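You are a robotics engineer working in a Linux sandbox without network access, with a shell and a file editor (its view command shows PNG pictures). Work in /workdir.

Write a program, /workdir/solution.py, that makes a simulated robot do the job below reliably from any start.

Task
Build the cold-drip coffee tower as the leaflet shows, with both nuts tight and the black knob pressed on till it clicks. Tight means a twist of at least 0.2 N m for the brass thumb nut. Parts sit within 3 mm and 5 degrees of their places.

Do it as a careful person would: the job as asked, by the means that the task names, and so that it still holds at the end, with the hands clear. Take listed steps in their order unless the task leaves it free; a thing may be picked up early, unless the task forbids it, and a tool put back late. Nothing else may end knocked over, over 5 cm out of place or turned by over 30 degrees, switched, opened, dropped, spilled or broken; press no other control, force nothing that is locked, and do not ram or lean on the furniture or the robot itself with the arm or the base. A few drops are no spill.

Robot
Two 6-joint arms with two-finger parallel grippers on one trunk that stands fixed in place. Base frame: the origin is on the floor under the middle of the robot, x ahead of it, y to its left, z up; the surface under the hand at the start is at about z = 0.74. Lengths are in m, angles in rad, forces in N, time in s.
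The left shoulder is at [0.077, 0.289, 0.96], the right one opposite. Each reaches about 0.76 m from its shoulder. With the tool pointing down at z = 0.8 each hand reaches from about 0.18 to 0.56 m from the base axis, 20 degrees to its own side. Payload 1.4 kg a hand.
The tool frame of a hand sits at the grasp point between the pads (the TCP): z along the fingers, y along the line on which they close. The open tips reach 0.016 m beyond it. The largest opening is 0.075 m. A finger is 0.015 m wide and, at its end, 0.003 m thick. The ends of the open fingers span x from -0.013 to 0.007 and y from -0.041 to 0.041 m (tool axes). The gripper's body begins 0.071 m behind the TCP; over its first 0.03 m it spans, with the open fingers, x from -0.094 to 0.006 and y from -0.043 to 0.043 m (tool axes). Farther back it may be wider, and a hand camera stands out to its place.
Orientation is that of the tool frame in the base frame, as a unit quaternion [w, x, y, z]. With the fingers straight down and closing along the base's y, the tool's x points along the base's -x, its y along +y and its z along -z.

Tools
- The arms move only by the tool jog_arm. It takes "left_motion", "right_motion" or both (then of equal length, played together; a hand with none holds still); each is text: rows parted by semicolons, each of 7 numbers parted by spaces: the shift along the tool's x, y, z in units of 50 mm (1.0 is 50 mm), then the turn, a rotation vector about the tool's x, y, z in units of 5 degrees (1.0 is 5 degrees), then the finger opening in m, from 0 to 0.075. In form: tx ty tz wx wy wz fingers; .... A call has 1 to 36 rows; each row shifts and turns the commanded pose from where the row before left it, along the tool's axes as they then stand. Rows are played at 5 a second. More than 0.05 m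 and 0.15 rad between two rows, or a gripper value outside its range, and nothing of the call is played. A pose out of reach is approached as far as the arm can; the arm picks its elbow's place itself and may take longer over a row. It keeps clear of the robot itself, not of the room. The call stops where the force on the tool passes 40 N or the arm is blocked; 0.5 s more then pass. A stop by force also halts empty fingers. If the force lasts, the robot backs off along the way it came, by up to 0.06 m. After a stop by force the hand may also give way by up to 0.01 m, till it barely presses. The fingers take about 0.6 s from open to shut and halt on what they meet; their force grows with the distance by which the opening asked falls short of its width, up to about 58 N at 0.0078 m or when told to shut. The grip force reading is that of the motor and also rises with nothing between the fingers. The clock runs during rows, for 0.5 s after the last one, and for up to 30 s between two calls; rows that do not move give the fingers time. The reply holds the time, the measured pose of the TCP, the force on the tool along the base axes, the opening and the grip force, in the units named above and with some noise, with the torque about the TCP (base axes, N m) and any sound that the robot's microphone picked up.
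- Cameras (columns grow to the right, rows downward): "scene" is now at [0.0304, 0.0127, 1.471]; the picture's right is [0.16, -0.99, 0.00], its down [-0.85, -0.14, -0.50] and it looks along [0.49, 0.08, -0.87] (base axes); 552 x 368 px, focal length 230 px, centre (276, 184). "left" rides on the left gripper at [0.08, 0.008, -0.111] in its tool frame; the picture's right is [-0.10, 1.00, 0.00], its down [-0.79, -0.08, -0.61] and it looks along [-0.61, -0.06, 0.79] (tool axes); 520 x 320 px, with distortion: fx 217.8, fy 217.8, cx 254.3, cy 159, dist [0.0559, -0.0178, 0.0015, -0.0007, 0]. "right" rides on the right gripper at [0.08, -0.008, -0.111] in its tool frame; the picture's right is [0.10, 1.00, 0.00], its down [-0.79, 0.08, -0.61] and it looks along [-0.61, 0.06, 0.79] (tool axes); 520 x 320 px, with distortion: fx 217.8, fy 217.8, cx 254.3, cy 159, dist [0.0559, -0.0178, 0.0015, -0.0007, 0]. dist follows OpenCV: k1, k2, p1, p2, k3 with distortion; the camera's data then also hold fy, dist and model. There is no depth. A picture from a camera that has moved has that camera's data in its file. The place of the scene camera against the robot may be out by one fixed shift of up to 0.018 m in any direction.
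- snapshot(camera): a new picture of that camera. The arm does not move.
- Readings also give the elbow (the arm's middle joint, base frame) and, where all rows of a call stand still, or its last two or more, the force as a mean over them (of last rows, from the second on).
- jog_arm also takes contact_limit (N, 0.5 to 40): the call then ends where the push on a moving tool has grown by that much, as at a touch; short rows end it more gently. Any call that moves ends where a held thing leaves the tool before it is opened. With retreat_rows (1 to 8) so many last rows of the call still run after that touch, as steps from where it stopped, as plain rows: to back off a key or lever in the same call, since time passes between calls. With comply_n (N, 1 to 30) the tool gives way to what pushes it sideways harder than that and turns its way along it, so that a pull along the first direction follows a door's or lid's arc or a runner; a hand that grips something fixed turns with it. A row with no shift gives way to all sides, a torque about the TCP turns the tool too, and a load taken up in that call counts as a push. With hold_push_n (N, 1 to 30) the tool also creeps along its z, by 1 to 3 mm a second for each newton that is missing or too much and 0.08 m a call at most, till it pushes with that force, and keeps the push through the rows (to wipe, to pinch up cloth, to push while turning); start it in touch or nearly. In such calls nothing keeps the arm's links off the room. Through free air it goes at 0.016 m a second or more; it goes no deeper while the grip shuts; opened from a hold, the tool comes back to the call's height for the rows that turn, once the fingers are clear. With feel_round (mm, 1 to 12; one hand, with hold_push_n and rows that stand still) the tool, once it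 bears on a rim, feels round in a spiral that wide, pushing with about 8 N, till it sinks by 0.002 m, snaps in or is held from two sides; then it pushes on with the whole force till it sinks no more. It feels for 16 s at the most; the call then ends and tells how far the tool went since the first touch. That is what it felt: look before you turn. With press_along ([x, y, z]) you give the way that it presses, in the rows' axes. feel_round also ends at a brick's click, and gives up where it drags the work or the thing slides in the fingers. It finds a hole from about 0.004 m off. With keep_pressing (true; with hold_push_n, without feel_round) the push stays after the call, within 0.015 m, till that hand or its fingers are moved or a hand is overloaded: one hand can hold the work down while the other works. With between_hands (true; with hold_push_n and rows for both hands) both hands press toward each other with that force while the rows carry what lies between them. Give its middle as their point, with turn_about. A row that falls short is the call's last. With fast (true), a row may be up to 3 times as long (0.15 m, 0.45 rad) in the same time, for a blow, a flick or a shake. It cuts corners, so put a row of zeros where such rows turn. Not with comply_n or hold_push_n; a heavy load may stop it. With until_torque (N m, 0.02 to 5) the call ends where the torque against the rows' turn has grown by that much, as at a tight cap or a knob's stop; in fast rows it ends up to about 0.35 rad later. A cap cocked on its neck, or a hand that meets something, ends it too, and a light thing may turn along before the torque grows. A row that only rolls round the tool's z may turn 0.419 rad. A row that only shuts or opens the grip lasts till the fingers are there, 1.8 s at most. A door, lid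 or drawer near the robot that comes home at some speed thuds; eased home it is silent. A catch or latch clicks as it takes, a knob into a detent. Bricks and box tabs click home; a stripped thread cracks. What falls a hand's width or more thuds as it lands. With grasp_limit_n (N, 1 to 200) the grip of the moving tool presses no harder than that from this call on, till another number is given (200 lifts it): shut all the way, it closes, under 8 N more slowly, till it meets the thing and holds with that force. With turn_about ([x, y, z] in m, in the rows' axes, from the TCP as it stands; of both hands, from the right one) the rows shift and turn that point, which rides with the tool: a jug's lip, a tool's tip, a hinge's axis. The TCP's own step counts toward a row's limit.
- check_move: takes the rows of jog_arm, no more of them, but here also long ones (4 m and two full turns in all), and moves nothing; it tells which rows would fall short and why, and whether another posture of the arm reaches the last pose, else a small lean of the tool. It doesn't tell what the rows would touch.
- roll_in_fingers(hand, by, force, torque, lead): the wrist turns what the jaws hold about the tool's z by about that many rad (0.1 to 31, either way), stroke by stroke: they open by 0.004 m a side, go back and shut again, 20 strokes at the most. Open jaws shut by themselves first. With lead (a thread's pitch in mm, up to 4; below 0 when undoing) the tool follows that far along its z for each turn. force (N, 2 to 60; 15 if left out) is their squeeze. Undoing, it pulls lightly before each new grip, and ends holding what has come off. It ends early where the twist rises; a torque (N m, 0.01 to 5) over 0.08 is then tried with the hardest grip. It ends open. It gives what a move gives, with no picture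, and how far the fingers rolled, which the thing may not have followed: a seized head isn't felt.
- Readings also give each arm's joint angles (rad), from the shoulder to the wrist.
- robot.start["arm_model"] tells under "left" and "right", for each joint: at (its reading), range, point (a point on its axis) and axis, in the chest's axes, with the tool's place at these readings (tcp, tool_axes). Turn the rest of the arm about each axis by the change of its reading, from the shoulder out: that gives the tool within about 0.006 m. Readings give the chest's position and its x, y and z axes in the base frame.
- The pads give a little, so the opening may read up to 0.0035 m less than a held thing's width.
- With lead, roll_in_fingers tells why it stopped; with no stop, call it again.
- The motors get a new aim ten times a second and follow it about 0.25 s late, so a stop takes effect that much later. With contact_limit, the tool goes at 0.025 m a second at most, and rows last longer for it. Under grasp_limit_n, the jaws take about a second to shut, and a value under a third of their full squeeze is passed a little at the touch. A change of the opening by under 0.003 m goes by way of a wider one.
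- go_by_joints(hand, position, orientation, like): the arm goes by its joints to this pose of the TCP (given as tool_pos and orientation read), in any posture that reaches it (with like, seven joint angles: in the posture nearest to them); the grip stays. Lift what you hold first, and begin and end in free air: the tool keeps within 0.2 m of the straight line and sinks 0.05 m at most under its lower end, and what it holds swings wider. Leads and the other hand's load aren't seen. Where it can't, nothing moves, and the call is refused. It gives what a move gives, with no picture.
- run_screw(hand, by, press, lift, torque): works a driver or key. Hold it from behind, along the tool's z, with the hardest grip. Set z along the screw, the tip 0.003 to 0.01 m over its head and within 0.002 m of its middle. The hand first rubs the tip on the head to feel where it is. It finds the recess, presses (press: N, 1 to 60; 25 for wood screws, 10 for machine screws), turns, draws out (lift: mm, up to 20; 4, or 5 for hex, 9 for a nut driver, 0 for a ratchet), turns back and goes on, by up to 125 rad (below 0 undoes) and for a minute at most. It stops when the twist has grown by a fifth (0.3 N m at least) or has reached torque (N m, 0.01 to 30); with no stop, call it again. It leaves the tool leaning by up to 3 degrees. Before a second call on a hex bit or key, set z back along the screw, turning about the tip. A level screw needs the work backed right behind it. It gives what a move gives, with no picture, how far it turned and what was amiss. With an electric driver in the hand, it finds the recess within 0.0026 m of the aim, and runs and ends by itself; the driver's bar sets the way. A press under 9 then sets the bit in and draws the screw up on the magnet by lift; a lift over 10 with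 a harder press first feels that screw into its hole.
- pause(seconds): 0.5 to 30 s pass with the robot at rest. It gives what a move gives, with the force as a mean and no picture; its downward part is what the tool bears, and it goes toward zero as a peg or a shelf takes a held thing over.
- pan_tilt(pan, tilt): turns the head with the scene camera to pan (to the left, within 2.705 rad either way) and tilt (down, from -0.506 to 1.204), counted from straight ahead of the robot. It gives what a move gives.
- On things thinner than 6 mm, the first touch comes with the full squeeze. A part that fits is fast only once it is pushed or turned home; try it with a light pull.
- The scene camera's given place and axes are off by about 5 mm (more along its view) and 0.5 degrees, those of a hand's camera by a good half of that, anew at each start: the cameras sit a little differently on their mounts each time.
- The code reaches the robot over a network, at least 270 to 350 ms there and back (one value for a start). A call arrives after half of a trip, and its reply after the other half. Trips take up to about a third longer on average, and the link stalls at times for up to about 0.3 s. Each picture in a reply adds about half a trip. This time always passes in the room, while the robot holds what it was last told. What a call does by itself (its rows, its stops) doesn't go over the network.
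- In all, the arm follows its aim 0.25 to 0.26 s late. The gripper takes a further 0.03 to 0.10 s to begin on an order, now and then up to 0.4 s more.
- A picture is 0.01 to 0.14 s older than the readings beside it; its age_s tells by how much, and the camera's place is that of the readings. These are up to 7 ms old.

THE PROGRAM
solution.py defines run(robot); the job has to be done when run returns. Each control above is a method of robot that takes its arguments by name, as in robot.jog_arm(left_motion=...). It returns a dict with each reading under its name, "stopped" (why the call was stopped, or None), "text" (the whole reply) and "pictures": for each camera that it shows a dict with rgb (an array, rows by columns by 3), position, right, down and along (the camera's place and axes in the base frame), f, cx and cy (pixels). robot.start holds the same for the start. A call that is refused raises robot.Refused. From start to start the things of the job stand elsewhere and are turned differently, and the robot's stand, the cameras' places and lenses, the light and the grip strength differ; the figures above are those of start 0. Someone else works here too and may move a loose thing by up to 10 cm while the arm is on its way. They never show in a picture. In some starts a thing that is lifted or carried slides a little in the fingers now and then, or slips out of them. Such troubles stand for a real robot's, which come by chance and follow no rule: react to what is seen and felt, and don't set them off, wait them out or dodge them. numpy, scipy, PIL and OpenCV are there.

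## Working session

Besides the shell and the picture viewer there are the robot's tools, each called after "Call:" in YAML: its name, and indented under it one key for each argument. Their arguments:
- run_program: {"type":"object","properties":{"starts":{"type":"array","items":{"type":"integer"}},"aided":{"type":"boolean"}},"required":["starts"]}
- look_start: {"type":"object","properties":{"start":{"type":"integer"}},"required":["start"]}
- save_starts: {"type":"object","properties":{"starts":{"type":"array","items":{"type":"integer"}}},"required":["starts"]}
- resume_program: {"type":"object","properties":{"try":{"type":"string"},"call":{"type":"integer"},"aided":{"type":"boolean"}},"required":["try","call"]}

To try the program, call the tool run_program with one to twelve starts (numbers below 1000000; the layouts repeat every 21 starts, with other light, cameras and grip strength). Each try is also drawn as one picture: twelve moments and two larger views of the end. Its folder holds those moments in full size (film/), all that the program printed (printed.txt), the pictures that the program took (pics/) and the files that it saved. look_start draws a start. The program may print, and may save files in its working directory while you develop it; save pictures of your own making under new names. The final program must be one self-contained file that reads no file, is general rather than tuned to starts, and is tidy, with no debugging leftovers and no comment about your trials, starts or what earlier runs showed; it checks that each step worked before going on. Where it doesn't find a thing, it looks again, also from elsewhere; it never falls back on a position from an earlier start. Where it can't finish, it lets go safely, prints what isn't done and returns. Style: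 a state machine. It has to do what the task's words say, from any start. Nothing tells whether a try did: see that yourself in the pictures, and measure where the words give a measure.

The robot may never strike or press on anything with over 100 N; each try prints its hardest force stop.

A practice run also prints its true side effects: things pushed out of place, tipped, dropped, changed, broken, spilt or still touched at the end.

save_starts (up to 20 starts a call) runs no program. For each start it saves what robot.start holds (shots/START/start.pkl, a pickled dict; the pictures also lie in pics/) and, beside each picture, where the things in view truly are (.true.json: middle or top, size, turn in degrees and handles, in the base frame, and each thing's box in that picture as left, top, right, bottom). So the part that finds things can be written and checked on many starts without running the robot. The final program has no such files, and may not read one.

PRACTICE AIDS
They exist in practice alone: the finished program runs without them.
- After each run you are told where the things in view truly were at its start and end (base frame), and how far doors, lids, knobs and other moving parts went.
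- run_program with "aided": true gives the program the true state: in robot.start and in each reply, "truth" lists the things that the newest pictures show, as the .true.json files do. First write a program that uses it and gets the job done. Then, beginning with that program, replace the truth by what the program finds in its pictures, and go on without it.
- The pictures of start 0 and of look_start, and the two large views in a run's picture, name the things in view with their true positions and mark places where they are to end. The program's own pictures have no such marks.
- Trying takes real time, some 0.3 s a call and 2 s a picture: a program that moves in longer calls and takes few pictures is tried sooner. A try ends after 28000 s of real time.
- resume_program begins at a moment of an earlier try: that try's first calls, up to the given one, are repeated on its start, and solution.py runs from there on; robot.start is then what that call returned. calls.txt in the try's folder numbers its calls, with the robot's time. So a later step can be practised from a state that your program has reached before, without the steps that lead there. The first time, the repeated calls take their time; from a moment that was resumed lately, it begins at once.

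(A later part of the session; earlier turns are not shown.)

```bash
cd /workdir; cat src/f_find.py src/g_room.py
```

```text
# ---------------------------------------------------------------- finding parts on the table

def ring(radius, height, count=10):
    return [(radius * np.cos(a), radius * np.sin(a), height) for a in np.arange(count) * 2 * np.pi / count]


def lattice(xs, ys, height):
    return [(x, y, height) for x in xs for y in ys]


# Mean and spread of brightness, red against green and blue against green, all relative to the table's green.
COLOURS = {
    "green": ((0, 0, 0), (0.35, 0.04, 0.035)), "paper": ((0.55, 0.15, 0.04), (0.25, 0.04, 0.04)),
    "walnut": ((-0.31, 0.31, -0.02), (0.2, 0.07, 0.05)), "cherry": ((-0.24, 0.43, -0.11), (0.28, 0.08, 0.08)),
    "birch": ((0.16, 0.29, -0.19), (0.3, 0.06, 0.06)), "cork": ((0.02, 0.37, -0.29), (0.2, 0.04, 0.05)),
    "brass": ((0.08, 0.33, -0.48), (0.3, 0.06, 0.19)), "black": ((-0.6, 0.14, 0.09), (0.22, 0.05, 0.04)),
    "amber": ((-0.16, 0.48, -0.29), (0.2, 0.11, 0.11)), "blue": ((0.05, -0.11, 0.31), (0.25, 0.08, 0.09)),
    "glass": ((0.18, -0.01, 0.05), (0.2, 0.04, 0.025)), "white": ((0.58, 0.13, 0.06), (0.16, 0.03, 0.025)),
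    "steel": ((0.32, 0.1, 0.09), (0.18, 0.03, 0.025)), "ceramic": ((0.4, 0.16, 0.01), (0.2, 0.03, 0.025)),
}
# Where each part shows which colour, in the order in which the parts are sought.
PROBES = {
    "leaflet": [("paper", [(x, 0.577 * z, z) for x in range(-200, 201, 25) for z in (12, 60, 130)]),
                ("green", lattice((-250, -240, -230, -220, 220, 230, 240, 250), (-5, 10), 0))],
    "base": [("walnut", lattice((-72, -48, 48, 72), (-38, -20, 20, 38), 18) + ring(18, 18, 4)), ("brass", ring(33, 22))],
    "rack": [("birch", lattice((-35, 0, 40, 68), (-36, 0, 36), 8)),
             ("cherry", [(x, y, z) for x, y in PEGS for z in (45, 70, 92)])],
    "shelf": [("walnut", lattice((-70, -48, -26, 26, 48, 70), (-22, 22), 9) + lattice((-44, -30, 30, 44), (0,), 9))],
    "flask": [("blue", ring(20, 30) + ring(20, 62))],
    "amber": [("amber", ring(17, 28) + ring(17, 54))],
    "cork": [("cork", ring(24, 9) + ring(11, 9, 5))],
    "lid": [("cherry", ring(24, 11) + ring(14, 11, 5))],
    "funnel": [("white", ring(23, 13))],
    "dish": [("steel", ring(20, 12))],
    "filter": [("ceramic", ring(16, 5))],
    "collar": [("black", ring(20, 14))],
    "nut": [("brass", ring(9, 11))],
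    "knob": [("black", ring(6, 11, 5) + ring(6, 21, 5))],
    "carafe": [("glass", ring(20, 14) + ring(20, 44))],
    "pillar": [("cherry", [(0, 0, z) for z in (15, 35, 55, 75)])],
    "needle": [],
}
# How a part that has fallen over rests: its colour, and the two points (r, z) of its profile that touch the table.
FALLEN = {
    "pillar": ("cherry", (8.8, 0), (8.8, 90)), "amber": ("amber", (26, 17), (26, 65)), "flask": ("blue", (29, 17), (29, 77)),
    "carafe": ("glass", (29, 1), (29, 57)), "needle": ("steel", (7, 4.5), (5.6, 66)), "knob": ("black", (11.7, 13), (11.6, 23)),
}
GRID = 0.003
GRID_X, GRID_Y = np.arange(0.12, 0.84, GRID), np.arange(-0.36, 0.63, GRID)


def grid_points(height):
    return np.stack(np.broadcast_arrays(GRID_X[:, None], GRID_Y, TABLE_Z + height), -1)


def rests(kind, fallen):
    """The ways in which a part may rest: its pose over a point on the table, its probes there, and headings to try."""
    yaws = {"base": np.arange(0, 180, 10), "shelf": np.arange(0, 180, 10), "rack": np.arange(0, 360, 12),
            "leaflet": np.arange(-120, -59, 4)}.get(kind, np.zeros(1)) * DEG
    found = [(Pose(), PROBES[kind], yaws)] if PROBES[kind] else []
    if fallen and kind in FALLEN:
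        colour, (r0, z0), (r1, z1) = FALLEN[kind]
        R = turn(1, np.arctan2(z1 - z0, r1 - r0))
        xs = np.linspace(-0.4, 0.4, 6) * (z1 - z0)
        probes = [(colour, lattice(xs, (-0.5 * r0, 0, 0.5 * r0) if r0 > 10 else (0,), round(r0)))]
        found.append((Pose(-R @ [r0 + r1, 0, z0 + z1] * MM / 2, R), probes, np.arange(0, 180, 10) * DEG))
    return found


class Tones:
    """A view's colours against the table's green, where no known thing covers the table."""

    def __init__(self, view):
        self.view, self.spots, self.likeness = view, {}, {}
        columns, rows = np.meshgrid(np.arange(1, view.width, 3.0), np.arange(1, view.height, 3.0))
        lens = np.array([[view.focal, 0, view.centre[0]], [0, view.focal, view.centre[1]], [0, 0, 1]])
        rays = cv2.undistortPoints(np.stack([columns, rows], -1).reshape(-1, 1, 2), lens, view.dist)[:, 0]
        rays = np.c_[rays, np.ones(len(rays))] @ view.pose.R.T
        self.ground = view.pose.p + rays * ((TABLE_Z - view.pose.p[2]) / np.minimum(rays[:, 2:], -0.2))
        self.coarse = columns.shape
        self.mask()
        light = np.log(view.rgb.astype(np.float32) + 12)
        tones = light @ np.float32([[1 / 3, 1, 0], [1 / 3, -1, -1], [1 / 3, 0, 1]])
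        middle = (abs(self.ground[:, :2] - [0.42, 0.15]) < [0.2, 0.3]).all(1)
        sample = tones[1::3, 1::3].reshape(-1, 3)[middle & (self.free[1::3, 1::3].ravel() > 0)]
        self.usable = len(sample) > 300
        if self.usable:
            greenness = -sample[:, 1] - 0.5 * sample[:, 2]
            self.tones = tones - np.median(sample[greenness > np.percentile(greenness, 55)], axis=0)

    def mask(self):
        covered = self.view.hidden(self.ground).reshape(self.coarse).astype(np.uint8)
        covered = cv2.resize(cv2.dilate(covered, np.ones((2, 2))), None, fx=3, fy=3, interpolation=cv2.INTER_NEAREST)
        self.free = np.ones((self.view.height, self.view.width), np.float32)
        self.free[:len(covered), :covered.shape[1]] -= covered[:self.view.height, :self.view.width]

    def on_grid(self, colour, height):
        """How like the colour the grid's points at this height look, and which of them are in plain sight."""
        if colour not in self.likeness:
            mean, sigma = np.float32(COLOURS[colour])
            self.likeness[colour] = np.exp(-0.5 * (((self.tones - mean) / sigma) ** 2).sum(2))
        if height not in self.spots:
            X = grid_points(height * MM)
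            self.spots[height] = np.where(self.view.shows(X)[..., None], self.view.project(X), -9).astype(np.float32)
        return np.stack([cv2.remap(layer, self.spots[height], None, cv2.INTER_LINEAR)
                         for layer in (self.likeness[colour] * self.free, self.free)], -1)


class Table:
    """The green table's rectangle. A wall rises from its left edge, and hides a strip of the green in its shade."""

    SHADE = 0.015

    def __init__(self, green):
        green = cv2.morphologyEx(green.astype(np.uint8), cv2.MORPH_OPEN, np.ones((3, 3)))
        _, labels, stats, _ = cv2.connectedComponentsWithStats(cv2.dilate(green, np.ones((11, 11))))
        cells = grid_points(0)[(labels == 1 + stats[1:, 4].argmax()) & (green > 0), :2]
        centre, size, angle = cv2.minAreaRect(cells.astype(np.float32))
        quarter = round(angle / 90)
        self.pose, self.half = standing(*centre, (angle - 90 * quarter) * DEG), np.roll(size, quarter) / 2

    def inside(self, X):
        return (self.half - abs(self.pose.inward(X)[..., :2])).min(-1)

    def wall_gap(self, X):
        return self.half[1] + self.SHADE - self.pose.inward(X)[..., 1]


class Finder:
    """Seeks parts that stand on the table in some views: by colour over a grid, then by their outlines."""

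    def __init__(self, world, views):
        self.world, self.views = world, views
        for view in views:
            world.restage(view)
        self.tones = [tones for tones in map(Tones, views) if tones.usable]

    def seen(self, colour, height):
        return sum((tones.on_grid(colour, height) for tones in self.tones),
                   np.zeros((len(GRID_X), len(GRID_Y), 2), np.float32))

    def table(self):
        green = self.seen("green", 0)
        return Table(green[..., 0] > 0.15 + 0.3 * green[..., 1])

    def colour_peaks(self, probes, yaws, allowed, count):
        groups = [(self.seen(colour, z), np.array([p for p in points if p[2] == z]) * MM)
                  for colour, points in probes for z in {p[2] for p in points}]
        groups = [(np.pad(layer, ((90, 90), (90, 90), (0, 0))), points) for layer, points in groups]
        scores = []
        for yaw in yaws:
            total = sum(layer[i:i + len(GRID_X), j:j + len(GRID_Y)] for layer, points in groups
                        for i, j in 90 + np.round(points @ turn(2, yaw).T / GRID).astype(int)[:, :2])
            scores.append(total[..., 0] / (total[..., 1] + 0.25 * sum(len(points) for _, points in groups)))
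        score, best = np.max(scores, 0) * allowed, np.argmax(scores, 0)
        peaks = []
        while len(peaks) < count and score.max() > max([0.15] + [0.5 * peak for peak, _ in peaks]):
            i, j = np.unravel_index(score.argmax(), score.shape)
            peaks.append((score[i, j], standing(GRID_X[i], GRID_Y[j], yaws[best[i, j]])))
            score[max(i - 4, 0):i + 5, max(j - 4, 0):j + 5] = 0
        return peaks

    def sightings(self, family):
        found = []
        for view in self.views:
            others, view.occluders = view.occluders, view.occluders + self.world.pieces(family)
            found += [Sighting(self.world, view, body) for body in family if self.world.in_front(view, body)]
            view.occluders = others
        return [sighting.place(self.world) for sighting in found if len(sighting.X) >= 8]

    def outline_fit(self, family, pose, rest):
        """Shifts and turns the pose on the table to where the outline fits best; gives the fit and the body's pose."""
        body = family[0]
        body.parent, body.pose = None, pose @ rest
        reach = 0.02 if body.kind == "leaflet" else 0.008
        swing = 0.2 if lying(rest) else 0 if body.round else 0.06 if body.kind == "leaflet" else 0.12
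        sightings = self.sightings(family)
        if not sightings:
            return 0, pose
        best = np.zeros(3)
        for blur, width in ((2.0, 1), (1.0, 0.35), (1.0, 0.12)):
            tries = best + self.world.rng.uniform(-1, 1, (300 if swing else 120, 3)) * [reach, reach, swing] * width
            twists = (twist_map(np.eye(3), pose.p)[:, [0, 1, 5]] @ tries.T).astype(np.float32)
            score = 0
            for s in sightings:
                every = len(s.X) // 60 + 1
                moved = s.uv[::every] + np.moveaxis(s.motion[::every] @ twists, 2, 0)
                score = score + s.view.edge_support(moved, s.normal[::every], blur).sum(1)
            best = tries[np.argmax(score)]
        body.pose = standing(*(pose.p[:2] + best[:2]), pose.yaw + best[2]) @ rest
        for sighting in sightings:
            sighting.place(self.world).measure(1.0)
        weights = np.array([min(len(s.X), 40) * s.share for s in sightings])
        return weights @ [s.fit for s in sightings] / (weights.sum() + 2), body.pose

    def vacant(self, body):
        """The cells of the grid that no other thing takes up, and where the body was not sought in vain."""
        cells = self.world.table.inside(grid_points(0)) > -0.01
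        for other in self.world.present():
            if other.parent is None:
                near = norm(grid_points(0) - other.pose.p) < 2 * other.pieces[0].bound + 0.03
                X = other.pose.inward(grid_points(0.003)[near])
                cells[near] &= np.min([piece.distance(X) for piece in other.pieces if piece.solid], 0) > 0.006
        for point in body.decoys:
            cells &= norm(grid_points(0) - point) > 0.02
        return cells

    def find(self, body, fallen, allowed=True):
        """Puts the body where it is found among the allowed cells of the grid; tells whether it was."""
        family = self.world.family(body)
        before, allowed, tried = (body.parent, body.pose), allowed & self.vacant(body), []
        for rest, probes, yaws in rests(body.kind, fallen):
            for colour, pose in self.colour_peaks(probes, yaws, allowed, 5):
                for swing in np.arange(0, 360, 90 if body.kind == "rack" else 180 if lying(rest) else 360) * DEG:
                    fit, found = self.outline_fit(family, standing(*pose.p[:2], pose.yaw + swing), rest)
                    tried.append((fit * np.sqrt(colour), found))
        body.parent, body.pose = before
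        score, pose = max(tried, key=lambda entry: entry[0], default=(0, None))
        note("find", body.kind, *sorted([entry[0] for entry in tried])[:-4:-1], pose and pose.p / MM, pose and pose.tilt / DEG)
        if score < 0.2:
            return False
        self.world.put(body, None, pose, spread(0.01, 2e-4, 1e-3, 0.05 if body.has_heading else 1e-3))
        for view in self.views:
            view.occluders = view.occluders + self.world.pieces(family)
        for tones in self.tones:
            tones.mask()
        return True


# ---------------------------------------------------------------- clearance and routes

WIDE = 0.03
JOINT_MARGIN = 0.05
CORNER = 0.06


class Cloud:
    """Balls (x, y, z, radius) that stand for a shape, gathered in clusters."""

    def __init__(self, balls):
        clusters = [balls]
        while len(clusters[0]) > 40:
            clusters = [half for cluster in clusters for half in
                        np.array_split(cluster[cluster[:, np.ptp(cluster[:, :3], axis=0).argmax()].argsort()], 2)]
        self.balls = np.array([np.resize(cluster, clusters[0].shape) for cluster in clusters])
        self.centres = (self.balls[..., :3].min(1) + self.balls[..., :3].max(1)) / 2
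        self.radii = (norm(self.balls[..., :3] - self.centres[:, None]) + self.balls[..., 3]).max(1)


def balls_of(pieces, pose, step):
    out = []
    for piece in pieces:
        if piece.solid:
            if not hasattr(piece, "balls"):
                X, radius = (piece.beads(), piece.radius) if isinstance(piece, Limb) else (piece.skin(step), 0)
                piece.balls = np.c_[X, np.full(len(X), radius)]
            out.append(np.c_[pose.outward(piece.balls[:, :3]), piece.balls[:, 3]])
    return np.vstack(out)


class Hand:
    """A hand's shape at some opening, perhaps with a part held at some pose."""

    def __init__(self, world, hand, opening, held=None, pose=None):
        arm = world.arms[hand]
        balls = np.vstack([balls_of(finger.pieces, Pose((0, side * opening / 2, 0)), 0.008)
                           for side, finger in zip((1, -1), arm.fingers)] + [balls_of(arm.palm.pieces, Pose(), 0.008)])
        self.tips, self.back = Cloud(balls[balls[:, 2] > -0.012]), Cloud(balls[balls[:, 2] <= -0.012])
        self.load = Cloud(balls_of(held.pieces, pose or held.pose, 0.008)) if held else None


class Room:
    """All that one arm has to keep clear of."""

    def __init__(self, world, hand, without=(), alone=False, extra=()):
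        self.world, self.hand, self.joint_margin = world, hand, JOINT_MARGIN
        bodies = [body for body in world.present() if body.parent != hand and body not in without]
        self.obstacles = [(piece, pose, 0.0) for _, piece, pose in world.pieces(bodies)]
        if not alone:
            self.obstacles += [(piece, pose, 0.008) for _, piece, pose in [*world.robot_pieces(OTHER[hand]), *extra]]

    @staticmethod
    def lessen(gap, tools, cloud, centres, distance):
        i, c = np.nonzero(distance(centres) - cloud.radii < gap[:, None])
        if len(i):
            np.minimum.at(gap, i, (distance(tools[i].outward(cloud.balls[c, :, :3])) - cloud.balls[c, :, 3]).min(1))

    def cloud_gap(self, tools, cloud, obstacles, floor=True, wall_pad=0.003):
        gap, centres = np.full(len(tools.p), WIDE), tools.outward(cloud.centres)
        reach = cloud.radii.max() + WIDE
        low, high = centres.min((0, 1)) - reach, centres.max((0, 1)) + reach
        for piece, pose, pad in obstacles:
            centre = pose.p + pose.R @ piece.centre
            if norm(centre - np.clip(centre, low, high)) < piece.bound:
                self.lessen(gap, tools, cloud, centres, lambda X: piece.distance(pose.inward(X)) - pad)
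        if floor:
            self.lessen(gap, tools, cloud, centres, lambda X: X[..., 2] - TABLE_Z)
        if self.world.table:
            self.lessen(gap, tools, cloud, centres, lambda X: self.world.table.wall_gap(X) - wall_pad)
        return gap

    def limb_gap(self, q):
        limbs = arm_limbs(self.hand, q + self.world.joint_error(self.hand, q))
        counts = [int(norm(b - a)[0] / 0.035) + 2 for a, b, _ in limbs]
        beads = self.world.foot(self.hand).outward(
            np.hstack([np.linspace(a, b, count, axis=1) for (a, b, _), count in zip(limbs, counts)]))
        radii = np.repeat([radius for _, _, radius in limbs], counts)
        gap = self.world.table.wall_gap(beads) if self.world.table else np.ones(beads.shape[:2])
        for piece, pose, pad in self.obstacles:
            if (pose.p + pose.R @ piece.centre)[2] + piece.bound > TABLE_Z + 0.12:
                gap = np.minimum(gap, piece.distance(pose.inward(beads)) - pad)
        return (gap - radii).min(1)

    def keep_out_gap(self, q, hand):
        """The robot halts near its own body; this counts by half, since the aims run ahead of the readings."""
        tools, gap = forward(self.hand, q), np.full(len(q), 2 * WIDE)
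        for piece in TRUNK:
            self.lessen(gap, tools, hand.back, tools.outward(hand.back.centres), lambda X: piece.distance(X) - 0.012)
        return gap / 2

    def gap(self, tools, hand, landing=False):
        """The least clearance at each of the tool's poses; below zero where the arm cannot take it.

        When landing, the fingertips and the load may touch what lies under them.
        """
        out = np.full(len(tools.p), -1.0)
        q = self.world.readings_for(self.hand, tools)
        able = joint_room(q) > self.joint_margin
        if not able.any():
            return out
        tools, q = tools[able], q[able]
        beside = self.obstacles
        if landing:
            lowest = tools.outward(hand.tips.balls[..., :3].reshape(-1, 3))[..., 2].min()
            beside = [(piece, pose, pad) for piece, pose, pad in beside if pad or top_of(piece, pose) > lowest + 3 * MM]
        trunk = [(piece, Pose(), 0.008) for piece in TRUNK]
        gaps = [self.limb_gap(q), self.cloud_gap(tools, hand.back, self.obstacles + trunk),
                self.cloud_gap(tools, hand.tips, beside + trunk, not landing),
                self.keep_out_gap(q, hand)]
        if hand.load and not landing:
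            gaps.append(self.cloud_gap(tools, hand.load, self.obstacles + trunk, wall_pad=-0.008))
        out[able] = np.min(gaps, 0)
        return out

    def waypoints(self, start, goal, count):
        """Poses anywhere between and around two ends."""
        rng = self.world.rng
        poses = blend(start, goal, np.clip(rng.uniform(-0.2, 1.2, count), 0, 1))
        p = poses.p + rng.normal(size=(count, 3)) * [0.09, 0.09, 0.07]
        p[:, 2] = np.maximum(p[:, 2], TABLE_Z + 0.1 + 0.3 * rng.uniform(size=count) ** 2)
        yaw = np.arctan2(*(p - shoulder(self.hand))[:, 1::-1].T) + rng.normal(size=count) * 0.6
        own = np.arctan2(-poses.R[:, 0, 1], poses.R[:, 1, 1])
        swing = np.where(np.arange(count) % 2, wrap(yaw - own), rng.normal(size=count) * 0.2)
        return Pose(p, turn(2, swing) @ poses.R)

    def route(self, start, goal, hand):
        """Poses from start to goal with straight ways between them that are as clear as can be, or None."""
        ends = stack([start, goal])
        self.joint_margin = np.clip(joint_room(self.world.readings_for(self.hand, ends)).min() - 0.02, -0.05, JOINT_MARGIN)
        end_gap = np.maximum(self.gap(ends, hand), -0.02)
        if end_gap[1] < -3 * MM:
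            return None

        def risk(poses, along=np.zeros(3)):
            """The toll for each metre. A graze counts for less when going straight up or down."""
            gap, slot = self.gap(poses, hand), np.clip(end_gap.min() - 2 * MM, -2.5 * MM, MM)
            need = np.minimum(*[own - 2 * MM + 0.2 * way(poses, end) for own, end in zip(end_gap, ends)])
            cost = np.maximum((0.024 / (np.maximum(gap, 0) + 0.002)) ** 2 - 1, 0) + 1e5 * np.maximum(-gap, 0)
            return np.where(gap >= np.minimum(need, slot), 1 + cost * (1.05 - along[..., 2] ** 2), np.inf)

        def toll(a, b):
            poses = blend(a, b, np.linspace(0, 1, int(way(a, b) / 0.008) + 2))
            return CORNER + way(a, b) * risk(poses, (b.p - a.p) / (way(a, b) + 1e-9)).mean()

        direct = toll(start, goal)
        if direct < 2 * CORNER + 1.5 * way(start, goal):
            return [start, goal]
        (first, first_toll), (last, last_toll) = exits(start, risk), exits(goal, risk)
        for count in (700, 2000):
            between = self.waypoints(start, goal, count)
            nodes = join([ends, first, last, between[risk(between) < 1.5][:count // 2]])
            length, own = way(nodes[:, None], nodes[None, :]), risk(nodes)
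            guess = CORNER + 1.2 * length * (1 + 0.25 * (own + own[:, None] - 2))
            known = np.full(guess.shape, np.nan)
            known[:2] = np.inf
            known[0, 1:2 + len(first_toll)] = [direct, *first_toll]
            known[1, 2 + len(first_toll):2 + len(first_toll) + len(last_toll)] = last_toll
            known[:, :2] = known[:2].T.copy()
            known[0, 1] = direct
            path = cheapest_path(length, guess, known, lambda i, j: toll(nodes[i], nodes[j]))
            if path:
                return shortened([nodes[i] for i in path], toll)
        return None


def exits(end, risk):
    """Poses that are reached from this one by going straight up or back, and the toll of going there."""
    back = np.cross(end.R[:, 1], -UP)
    ways = np.array([UP] + [turn(2, swing) @ (np.cos(rise) * back + np.sin(rise) * UP)
                            for rise in (0, 0.5, 0.9, 1.25) for swing in (-0.5, 0, 0.5)])
    steps = np.arange(1, 26)
    poses = end.shifted((ways[:, None] * 0.008 * steps[:, None]).reshape(-1, 3))
    toll = CORNER + 0.008 * np.cumsum(risk(poses, np.repeat(ways, len(steps), 0)).reshape(len(ways), -1), 1)
    keep = (np.isfinite(toll) & np.isin(steps, (3, 7, 12, 18, 25))).ravel()
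    return poses[keep], toll.ravel()[keep]


def cheapest_path(length, guess, known, toll):
    """Nodes from the first to the second, working out the toll only of edges that look promising."""
    for left in range(120, -1, -1):
        cost = np.where(np.isnan(known), guess if left else np.inf, known)
        total, before = dijkstra(cost, indices=0, return_predecessors=True)
        if np.isinf(total[1]):
            return None
        path = [1]
        while path[0]:
            path.insert(0, before[path[0]])
        untried = [edge for edge in zip(path, path[1:]) if np.isnan(known[edge])]
        if not untried:
            return path
        for i, j in untried:
            known[i, j] = known[j, i] = toll(i, j)
            if known[i, j] > guess[i, j]:
                alike = np.exp(-(length[i, :, None] + length[j]) / 0.1)
                guess += 0.15 * length ** 2 * np.isinf(known[i, j]) + min(known[i, j] - guess[i, j], 0.3) * (alike + alike.T)


def shortened(path, toll):
    """The cheapest way through some of the path's poses."""
    best = [(0, path[:1])]
    for pose in path[1:]:
        best.append(min(((cost + toll(ahead[-1], pose), ahead + [pose]) for cost, ahead in best), key=lambda x: x[0]))
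    return best[-1][1]


def top_of(piece, pose):
    if isinstance(piece, Block):
        return pose.outward(piece.v)[:, 2].max()
    return pose.p[2] + max(piece.high * pose.R[2, 2], piece.low * pose.R[2, 2]) + piece.radius * np.sin(pose.tilt)
```

```bash
cd /workdir; cat src/h_arm.py src/j_eyes.py; cat dev/harness.py dev/lg.py dev/show.py dev/st.py dev/build.py
```

```text
# ---------------------------------------------------------------- driving an arm

STIFFNESS = np.array([80.0, 80, 80, 10, 10, 10])
LEAD = np.array([0, 0, 0, 0.7, 0.7, 0.7])
OPEN = 0.075


class Friction:
    """Learns for each joint the middle and the half width of the band in which its aim does not move it."""

    def __init__(self, hand):
        self.hand, self.x = hand, np.c_[[0, -2, -3, -1, 0, 0], [8, 18, 16, 15, 13.5, 13.5]] * 1e-3
        self.P = np.tile(np.diag([0.004, 0.002]) ** 2, (6, 1, 1))

    def drag(self, q):
        """The band of the shoulder and of the elbow widens with the weight that they bear."""
        return np.array([1, 0.33, 0.42, 1, 1, 1]) + np.array([0, 0.12, 0.115, 0, 0, 0]) * abs(gravity_torque(self.hand, q))

    def aim(self, q, sense=0):
        return q + self.x[:, 0] + sense * self.drag(q) * self.x[:, 1]

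    def forget(self, middle):
        self.P[:, 0, 0] += np.square(middle)
        self.P[:, 1, 1] += np.square(middle / 5)

    def learn(self, q, sense, short):
        """Takes in how far the joints stopped short after going in this sense."""
        H = np.c_[abs(sense), sense * self.drag(q)]
        PH = np.einsum("nij,nj->ni", self.P, H)
        gain = PH / ((H * PH).sum(1, keepdims=True) + 0.0027 ** 2)
        self.x += gain * np.clip(short, -0.02, 0.02)[:, None]
        self.P -= gain[:, :, None] * PH[:, None, :]


class Arm:
    """Takes one arm through true poses of its tool, aiming each joint ahead by what its friction holds back."""

    def __init__(self, robot, world, hand):
        self.robot, self.world, self.hand = robot, world, hand
        self.command, self.friction = self.q, Friction(hand)
        self.opening, self.reply, self.heard = OPEN, robot.start, ""

    @property
    def q(self):
        return self.world.arms[self.hand].q

    @property
    def tool(self):
        return self.world.tool(self.hand)

    @property
    def width(self):
        return self.world.arms[self.hand].opening

    @property
    def held(self):
        return next((body for body in self.world.present() if body.parent == self.hand), None)

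    @property
    def gripping(self):
        """Whether something halts the fingers short of the opening asked."""
        return abs(self.width - self.opening) > 0.0035

    def reading(self, name):
        return np.array(self.reply[f"{self.hand}_{name}"])

    def shape(self, opening=None):
        return Hand(self.world, self.hand, self.width if opening is None else opening, self.held)

    def play(self, aims, openings=None, **options):
        """Sends joint aims as rows; tells whether they ran to their end, which only a torque asked for may prevent."""
        openings = np.broadcast_to(self.opening if openings is None else openings, len(aims))
        rows = []
        for aim_, opening in zip(aims, openings):
            before, after = forward(self.hand, self.command), forward(self.hand, aim_)
            count = int(max(norm(after.p - before.p) / 0.048, norm(rotvec(before.R.T @ after.R)) / 0.145)) + 1
            for pose in blend(before, after, np.arange(1, count + 1) / count):
                step = before.inverse() @ pose
                rows.append(" ".join(f"{x:.6f}" for x in (*step.p / 0.05, *rotvec(step.R) / (5 * DEG), opening)))
                before = pose
            self.command = aim_
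        self.opening = openings[-1]
        for first in range(0, len(rows), 36):
            self.reply = self.robot.jog_arm(**{self.hand + "_motion": ";".join(rows[first:first + 36])}, **options)
            self.world.read(self.reply)
            self.heard += self.reply["text"]
            if self.reply["stopped"]:
                self.command = self.q
                if "until_torque" in options and "torque" in self.reply["stopped"]:
                    return False
                raise Trouble(f"the {self.hand} arm {self.reply['stopped']}")
            if "out of reach" in self.reply["text"]:
                self.anchor()
                raise Trouble(f"the {self.hand} arm fell short")
            if self.held and self.opening == GRIPS[self.held.kind].shut and not self.gripping:
                raise Trouble(f"the {self.held.kind} has left the fingers")
        return True

    def anchor(self):
        """Sets the commanded pose outright, since rows only add to it."""
        self.command = self.q
        tool = forward(self.hand, self.q)
        try:
            self.reply = self.robot.go_by_joints(
                hand=self.hand, position=tool.p.tolist(), like=np.insert(self.q, 2, 0).tolist(),
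                orientation=np.roll(Rotation.from_matrix(tool.R).as_quat(), 1).tolist())
        except self.robot.Refused:
            return
        self.world.read(self.reply)

    def aims(self, path):
        """Aims that draw the joints along a path of readings, and the sense in which each joint went last."""
        path = np.asarray(path)
        path = path + LEAD * np.diff(path, axis=0, append=path[-1:])
        at, sense, out = self.q, np.zeros(6), []
        for q in path:
            moves = (abs(q - at) > 0.0012) | ((q - at) * sense > 0)
            sense, at = np.where(moves, np.sign(q - at), sense), np.where(moves, q, at)
            out.append(self.friction.aim(at, sense))
        return out, sense, at

    def drive(self, path):
        """Follows joint readings through free air, one a row, and leaves the joints at ease."""
        self.friction.forget(0.0006 + 0.008 * min(norm(path[-1] - self.q), 0.8))
        aims, sense, end = self.aims(path)
        self.play(aims + [aims[-1]] * 2 + [self.friction.aim(end)])
        note("DRIVE", self.hand, self.held and self.held.kind, *sense.astype(int), *(aims[-1] - self.q) / MM, *(end - self.q) / MM, *self.q)
        if way(forward(self.hand, end), forward(self.hand, self.q)) > 0.018:
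            raise Trouble(f"the {self.hand} arm is held back")
        self.friction.learn(self.q, sense, end - self.q)

    def press(self, path, point, force, rest=3, **options):
        """Follows joint readings while a force at a point builds up."""
        aims, load = self.aims(path)[0], self.load(point, force)
        return self.play([aim_ + load * min((i + 1) / 3, 1) for i, aim_ in enumerate(aims + aims[-1:] * rest)], **options)

    def load(self, point, force, torque=(0, 0, 0)):
        """The joints' offsets that exert a force at a point and a torque."""
        return jacobian(self.hand, self.q, point).T @ np.r_[force, torque] / STIFFNESS

    def readings(self, poses):
        path = self.world.readings_for(self.hand, poses)
        if joint_room(path).min() < -0.1:
            raise Trouble(f"the {self.hand} arm cannot reach that far")
        return path

    def line(self, *poses, pace=0.006):
        """Joint readings along straight ways through the poses, pace metres apart."""
        corners = [self.tool, *poses]
        return self.readings(join([blend(a, b, np.linspace(0, 1, int(way(a, b) / pace) + 2)[1:])
                                   for a, b in zip(corners, corners[1:])]))

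    def glide(self, *poses, pace=0.006):
        self.drive(self.line(*poses, pace=pace))

    def trim(self, point, shift, swing=None):
        """Steps of the shoulder and the wrist alone that shift a point, and perhaps swing the tool about the vertical."""
        joints, rows = ([1, 3, 4], [0, 1, 2]) if swing is None else ([1, 3, 4, 5], [0, 1, 2, 5])
        J, steps = jacobian(self.hand, self.q, point)[np.ix_(rows, joints)], np.zeros(6)
        steps[joints] = np.linalg.solve(J.T @ J + 1e-4 * np.eye(len(joints)), J.T @ np.r_[shift, swing or 0][:len(rows)])
        return steps

    def can_travel(self, goal):
        room, hand = Room(self.world, self.hand), self.shape()
        return room.gap(stack([goal]), hand)[0] > 0.015 and room.route(self.tool, goal, hand) is not None

    def travel(self, goal, short_of=0.0):
        """Goes to the pose by a clear route, slowing down at corners and where it is narrow.

        It halts where the clearance falls below short_of for good, and gives the poses that are left.
        """
        room, hand = Room(self.world, self.hand), self.shape()
        corners = room.route(self.tool, goal, hand)
        if corners is None:
            raise Trouble(f"no clear route for the {self.hand} arm")
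        rows = []
        for a, b in zip(corners, corners[1:]):
            shares = np.linspace(0, 1, int(way(a, b) / 0.005) + 2)
            gap = room.gap(blend(a, b, shares), hand)
            gap = np.min([np.roll(np.pad(gap, 3, "edge"), shift)[3:-3] for shift in range(-3, 4)], 0)
            pace = np.minimum(np.clip(1.1 * gap, 0.006, 0.03), 0.008 + 0.6 * way(a, b) * np.minimum(shares, 1 - shares))
            time = np.r_[0, np.cumsum(np.diff(shares) * way(a, b) / pace[1:])]
            rows.append(blend(a, b, np.interp(np.linspace(0, time[-1], int(time[-1]) + 2)[1:], time, shares)))
        rows = join(rows)
        last = max(np.nonzero(room.gap(rows, hand) >= short_of)[0], default=0) if short_of else len(rows.p) - 1
        self.drive(self.readings(rows[:last + 1]))
        return rows[last:]

    def fingers(self, opening, force=None):
        """Sets the opening with the joints at ease."""
        options = {} if force is None else {"grasp_limit_n": force}
        self.play([self.friction.aim(self.q)] * 2, [self.opening, opening], **options)
        for _ in range(2):
            if force is None and abs(self.width - opening) > 0.0006:
                self.play([self.command] * 2)
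        if force is None and self.width < opening - 0.0025 < OPEN - 0.0025:
            self.play([self.command], self.width - 0.001)


# ---------------------------------------------------------------- keeping track of the table

IN_HAND = np.array([0.0015, 0.0003, 0.0015, 0.012, 0.05, 0.012])
SLIDE = np.array([0.001, 0, 0.001, 0.004, 0.025, 0.004])


def fit_of(sightings):
    weights = [min(len(s.X), 60) for s in sightings]
    return np.dot(weights, [s.fit for s in sightings]) / (sum(weights) + 3)


class Eyes:
    """Takes pictures and keeps the world's parts in line with them."""

    def __init__(self, robot, world):
        self.robot, self.world = robot, world
        self.views, self.seen, self.moved = [], {}, []

    def picture(self, camera):
        return self.world.view(camera, self.robot.snapshot(camera=camera)["pictures"][camera])

    def study(self, views, only=None):
        self.seen = {body: seen for body, seen in self.seen.items() if only and body not in only}
        for view in views:
            for body, sighting in self.world.see(view, only).items():
                self.seen.setdefault(body, []).append(sighting)

    def fit(self, *bodies):
        """How well the best of the pictures that show the bodies agrees with them; None if none shows them."""
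        fits = []
        for view in self.views:
            seen = [s for body in bodies for s in self.seen.get(body, []) if s.view is view]
            if any(len(s.X) >= 25 and s.share > 0.3 for s in seen):
                fits.append(fit_of(seen))
        return max(fits, default=None)

    def amiss(self, *bodies):
        fit = self.fit(*bodies)
        return fit is not None and fit < (0.38 if len(bodies) == 1 else 0.5)

    def look(self, *cameras):
        """Takes pictures, and seeks what they do not show at its place."""
        self.views = [self.picture(camera) for camera in cameras]
        self.study(self.views)
        for body in self.world.present():
            if not isinstance(body.parent, Body) and self.amiss(*self.world.family(body)):
                before = self.world.pose(body)
                note("amiss", body.kind, self.fit(*self.world.family(body)))
                if self.refit(body) or body.parent is None and self.refind(body):
                    note("MOVED", body.kind, (self.world.pose(body).p - before.p) / MM, self.fit(*self.world.family(body)))
                    if norm(self.world.pose(body).p - before.p) > 0.004 or body.has_heading:
                        self.moved.append(body)

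    def attempt(self, body, change):
        """Keeps a change to the body only if the pictures then show it well, and better than before."""
        family = self.world.family(body)
        saved, seen, before = self.world.save(), dict(self.seen), self.fit(*family) or 0
        if change():
            self.study(self.views, family)
            if (self.fit(*family) or 0) > max(0.53, before + 0.1):
                return True
        self.world.restore(saved)
        self.seen = seen
        return False

    def refit(self, body):
        if body.parent in SIDE:
            sigma = 7 * SLIDE
        elif body.parent is None:
            sigma = spread(0.007, 0, 0, 0.1 * body.has_heading)
        else:
            sigma = spread(0.003, 0.004, 0.1, 0)
        return self.attempt(body, lambda: self.world.loosen(body, sigma) or True)

    def refind(self, body):
        near = norm(grid_points(0) - self.world.pose(body).p) < 0.13

        def seek():
            body.known = False
            return Finder(self.world, self.views).find(body, lying(body.pose), near)
        return self.attempt(body, seek)

    def seek(self, views, first):
        """Seeks all parts whose place is unknown; at first none has fallen over, and the table is unknown too."""
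        finder = Finder(self.world, views)
        if first:
            self.world.table = finder.table()
        for body in self.world.bodies:
            if not body.known:
                finder.find(body, not first)


import pickle, time, traceback, os, sys
np.set_printoptions(precision=1, suppress=True, linewidth=200)
class Tap:
    def __init__(s, robot):
        s.r, s.start, s.Refused, s.calls, s.time, s.rec = robot, robot.start, robot.Refused, 0, 0, [('start', {}, robot.start)]
    def __getattr__(s, name):
        f = getattr(s.r, name)
        def g(**kw):
            r = f(**kw); s.calls += 1; s.time = r.get('time', s.time)
            s.rec.append((name, kw, {k: v for k, v in r.items() if k != 'pictures'}))
            if 'text' in r and name != 'snapshot':
                odd = [l for l in r['text'].split('\n') if not l.startswith(('left_', 'right_', 'time', 'chest', 'head', 'left joints', 'right joints'))]
                odd = [l for l in odd if not l.startswith(('stops so far', 'stopped in'))]
                if odd: note('REPLY', odd)
            return r
        return g
TAP = None
def note(*words):
    f = lambda w: '%.2f' % w if isinstance(w, (float, np.floating)) else str(w)
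    with open('drive.txt' if words[0] == 'DRIVE' else 'log.txt', 'a') as out: out.write('%d %.0f ' % (TAP.calls, TAP.time) + ' '.join(map(f, words)) + '\n')
_see = World.see
def see(w, v, only=None):
    res = _see(w, v, only)
    if only: return res
    dots = {}
    for b, s in res.items(): dots[(b.kind, b.slot)] = (v.project(w.pose(b).outward(s.X)).astype(np.float32), s.fit)
    os.makedirs('see', exist_ok=True)
    pickle.dump((v.camera, cv2.imencode('.png', v.rgb)[1], dots), open('see/%04d_%s.pkl' % (v.number, v.camera), 'wb'))
    return res
World.see = see
_view = World.view
def view(w, camera, picture):
    v = _view(w, camera, picture); v.number = TAP.calls; v.picture = picture; return v
World.view = view
def dump(b, state):
    e = b.eyes; keep = b.robot, e.views, e.seen; b.robot = e.robot = None; e.views, e.seen = [], {}
    for a in b.arms.values(): a.robot = None; a.reply = {k: v for k, v in a.reply.items() if k not in ('pictures', 'truth')}
    os.makedirs('state', exist_ok=True)
    import io
    class P(pickle.Pickler):
        def persistent_id(s, o):
            if isinstance(o, type) and o.__name__ in globals() and globals()[o.__name__] is o and o.__module__ == __name__: return ('c', o.__name__)
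            if isinstance(o, list) and o and hasattr(o[0], 'solid'):
                for k, v in SHAPES.items():
                    if v is o: return ('s', k)
            if isinstance(o, Grip): return ('g', next(k for k, v in GRIPS.items() if v is o)) if o in GRIPS.values() else None
    P(open('state/%04d_%s.pkl' % (TAP.calls, state), 'wb')).dump(b)
    b.robot, e.views, e.seen = keep; e.robot = b.robot
    for a in b.arms.values(): a.robot = b.robot
def load(path, robot):
    class U(pickle.Unpickler):
        def persistent_load(s, i): return {'c': globals(), 's': SHAPES, 'g': GRIPS}[i[0]][i[1]]
    b = U(open(path, 'rb')).load(); b.robot = b.eyes.robot = robot
    for a in b.arms.values(): a.robot = robot
    for a in b.world.arms.values():
        f = Joints('left' if a is b.world.arms['left'] else 'right')
        for x, y in zip(a.fingers + [a.palm], f.fingers + [f.palm]): x.pieces = y.pieces
    for job, new in zip(b.jobs, leaflet_jobs()): job.__dict__.update({**new.__dict__, **{k: v for k, v in job.__dict__.items() if k not in ('place', 'entry', 'grip', 'host')}})
    return b
def begin(robot):
    global TAP
    TAP = Tap(robot)
    if RESUME:
        import glob
        path = sorted(glob.glob('/workdir/runs/%s/state/%04d_%s.pkl' % RESUME))[0]; TAP.calls = RESUME[1]
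        b = load(path, TAP); return b, getattr(b, path[:-4].split('/')[-1][5:])
    b = Builder(TAP); return b, b.survey
def run(robot):
    b, state = begin(robot); t = time.time()
    try:
        state = PREPARE(b) or state
        while state:
            if state.__name__ != 'wind' or b.strokes % 6 == 0: dump(b, state.__name__)
            if UNTIL(b, state.__name__): break
            state = b.step(state) if hasattr(b, 'step') else state()
    except Exception:
        dump(b, 'failed'); note(traceback.format_exc()); print(traceback.format_exc().split('\n')[-2][:200])
    finally:
        note('END real %.0f cpu %.0f' % (time.time() - t, time.process_time())); pickle.dump(TAP.rec[1:], open('rec.pkl', 'wb'))
RESUME = None
UNTIL = lambda b, state: False
PREPARE = lambda b: None
"""lg.py RUN [lo hi]: compact log"""
import sys,glob,re
d=sorted(glob.glob('/workdir/runs/%s*'%sys.argv[1]))
lo,hi=(int(x) for x in (sys.argv[2:4] if len(sys.argv)>3 else (0,99999)))
for r in d:
    print('==',r.split('/')[-1]);L=[l.rstrip() for l in open(r+'/log.txt') if l[0].isdigit() or 'Trouble' in l or 'Error' in l];out=[]
    L=[l for l in L if not ("stops so far" in l and "stopped" not in l) and not (" find " in l and l.split()[0] in ('5','6','7','15'))]
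    L=[l for l in L if not l[0].isdigit() or lo<=int(l.split()[0])<=hi]
    for i,l in enumerate(L):
        w=l.split();k=w[2] if len(w)>2 else ''
        if k in('align','grasp') and i+1<len(L) and L[i+1].split()[2:3]==[k]: n=globals().get('n',0)+1;continue
        l=re.sub(r'\[\s*','[',re.sub(r'\s*\]',']',re.sub(r'\s+',' ',l)))
        if k=='align': l=l[:l.rindex('[')]
        if k in('align','grasp'): l+=' x%d'%(globals().get('n',0)+1);n=0
        out.append(l[:150] if k=='PLAN' or not l[0].isdigit() else ' '+l.split(' ',2)[2][:150])
    print(''.join(('\n' if o[0]!=' ' else ';')+o for o in out))
"""show.py RUN [k] n1 n2 ... : overlays of the pictures taken at those calls"""
import sys,glob,pickle,cv2,numpy as np
d=sorted(glob.glob('/workdir/runs/%s*'%sys.argv[1]))[-1];args=sys.argv[2:];raw='raw' in args;crop=[a[2:] for a in args if a.startswith('c=')];args=[a for a in args if a[0].isdigit()]
F=sorted(glob.glob(d+'/see/*.pkl'));num=lambda f:int(f.split('/')[-1][:4]);fs=[]
for a in args:
    lo,hi=(a.split('-')*2)[:2] if '-' not in a else a.split('-');fs+=[f for f in F if int(lo)<=num(f)<=int(hi)]
ims=[]
for f in fs:
    cam,png,dots=pickle.load(open(f,'rb'));im=cv2.imdecode(png,1)[:,:,::-1];H,W=im.shape[:2];sg=1 if cam=='scene' else -1
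    if crop:
        P=[p for (k,_),(p,fit) in dots.items() if k==crop[0]]
        if not P: continue
        p=max(P,key=len);c=(p.min(0)+p.max(0))/2;h=max(np.ptp(p,axis=0).max()/2*1.25+8,30);size=(400,400);s=200/h
    else: k=1.5 if len(fs)<=4 else 1;size=(int(520*k),int(320*k));s=k;c=np.array([W,H])/2-.5
    M=np.array([[sg*s,0,size[0]/2-sg*s*c[0]],[0,sg*s,size[1]/2-sg*s*c[1]]])
    im=cv2.warpAffine(im,M,size,flags=cv2.INTER_CUBIC);im=(255*(im/255.)**.75).astype(np.uint8)
    if not raw:
        for (k,_),(p,fit) in dots.items():
            for x,y in p@M[:,:2].T+M[:,2]: cv2.circle(im,(int(round(x)),int(round(y))),1 if s>2.5 else 0,(0,0,255) if fit>=.4 else (255,0,255),-1)
    cv2.putText(im,'%d %s'%(num(f),cam),(4,16),0,.55,(0,255,255),2);ims.append(im)
cols=min(len(ims),4 if crop else 2 if len(fs)<=4 else 3)
while len(ims)%cols: ims.append(ims[0]*0)
cv2.imwrite('/workdir/tmp/a.png',np.vstack([np.hstack(ims[i:i+cols]) for i in range(0,len(ims),cols)]))
"""offline loading of state dumps"""
import S,pickle,glob,time
from S import *
np.set_printoptions(precision=2,suppress=True,linewidth=200)
def load(run,call,state='*'):
    path=sorted(glob.glob('/workdir/runs/%s*/state/%04d_%s.pkl'%(run,call,state)))[0]
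    class U(pickle.Unpickler):
        def persistent_load(s,i): return {'c':vars(S),'s':SHAPES,'g':GRIPS}[i[0]][i[1]]
    b=U(open(path,'rb')).load()
    return b
import glob,sys
def source(upto='z'):
    return ''.join(open(f).read() for f in sorted(glob.glob('/workdir/src/[a-z]_*.py')) if f.split('/')[-1][0]<=upto)
def lib(upto='z'):
    open('/workdir/dev/S.py','w').write(source(upto))
if __name__=='__main__':
    lib()
    if len(sys.argv)>1:
        open('/workdir/solution.py','w').write(source()+''.join(open(f).read() for f in sys.argv[1:] if f!='-'))
```

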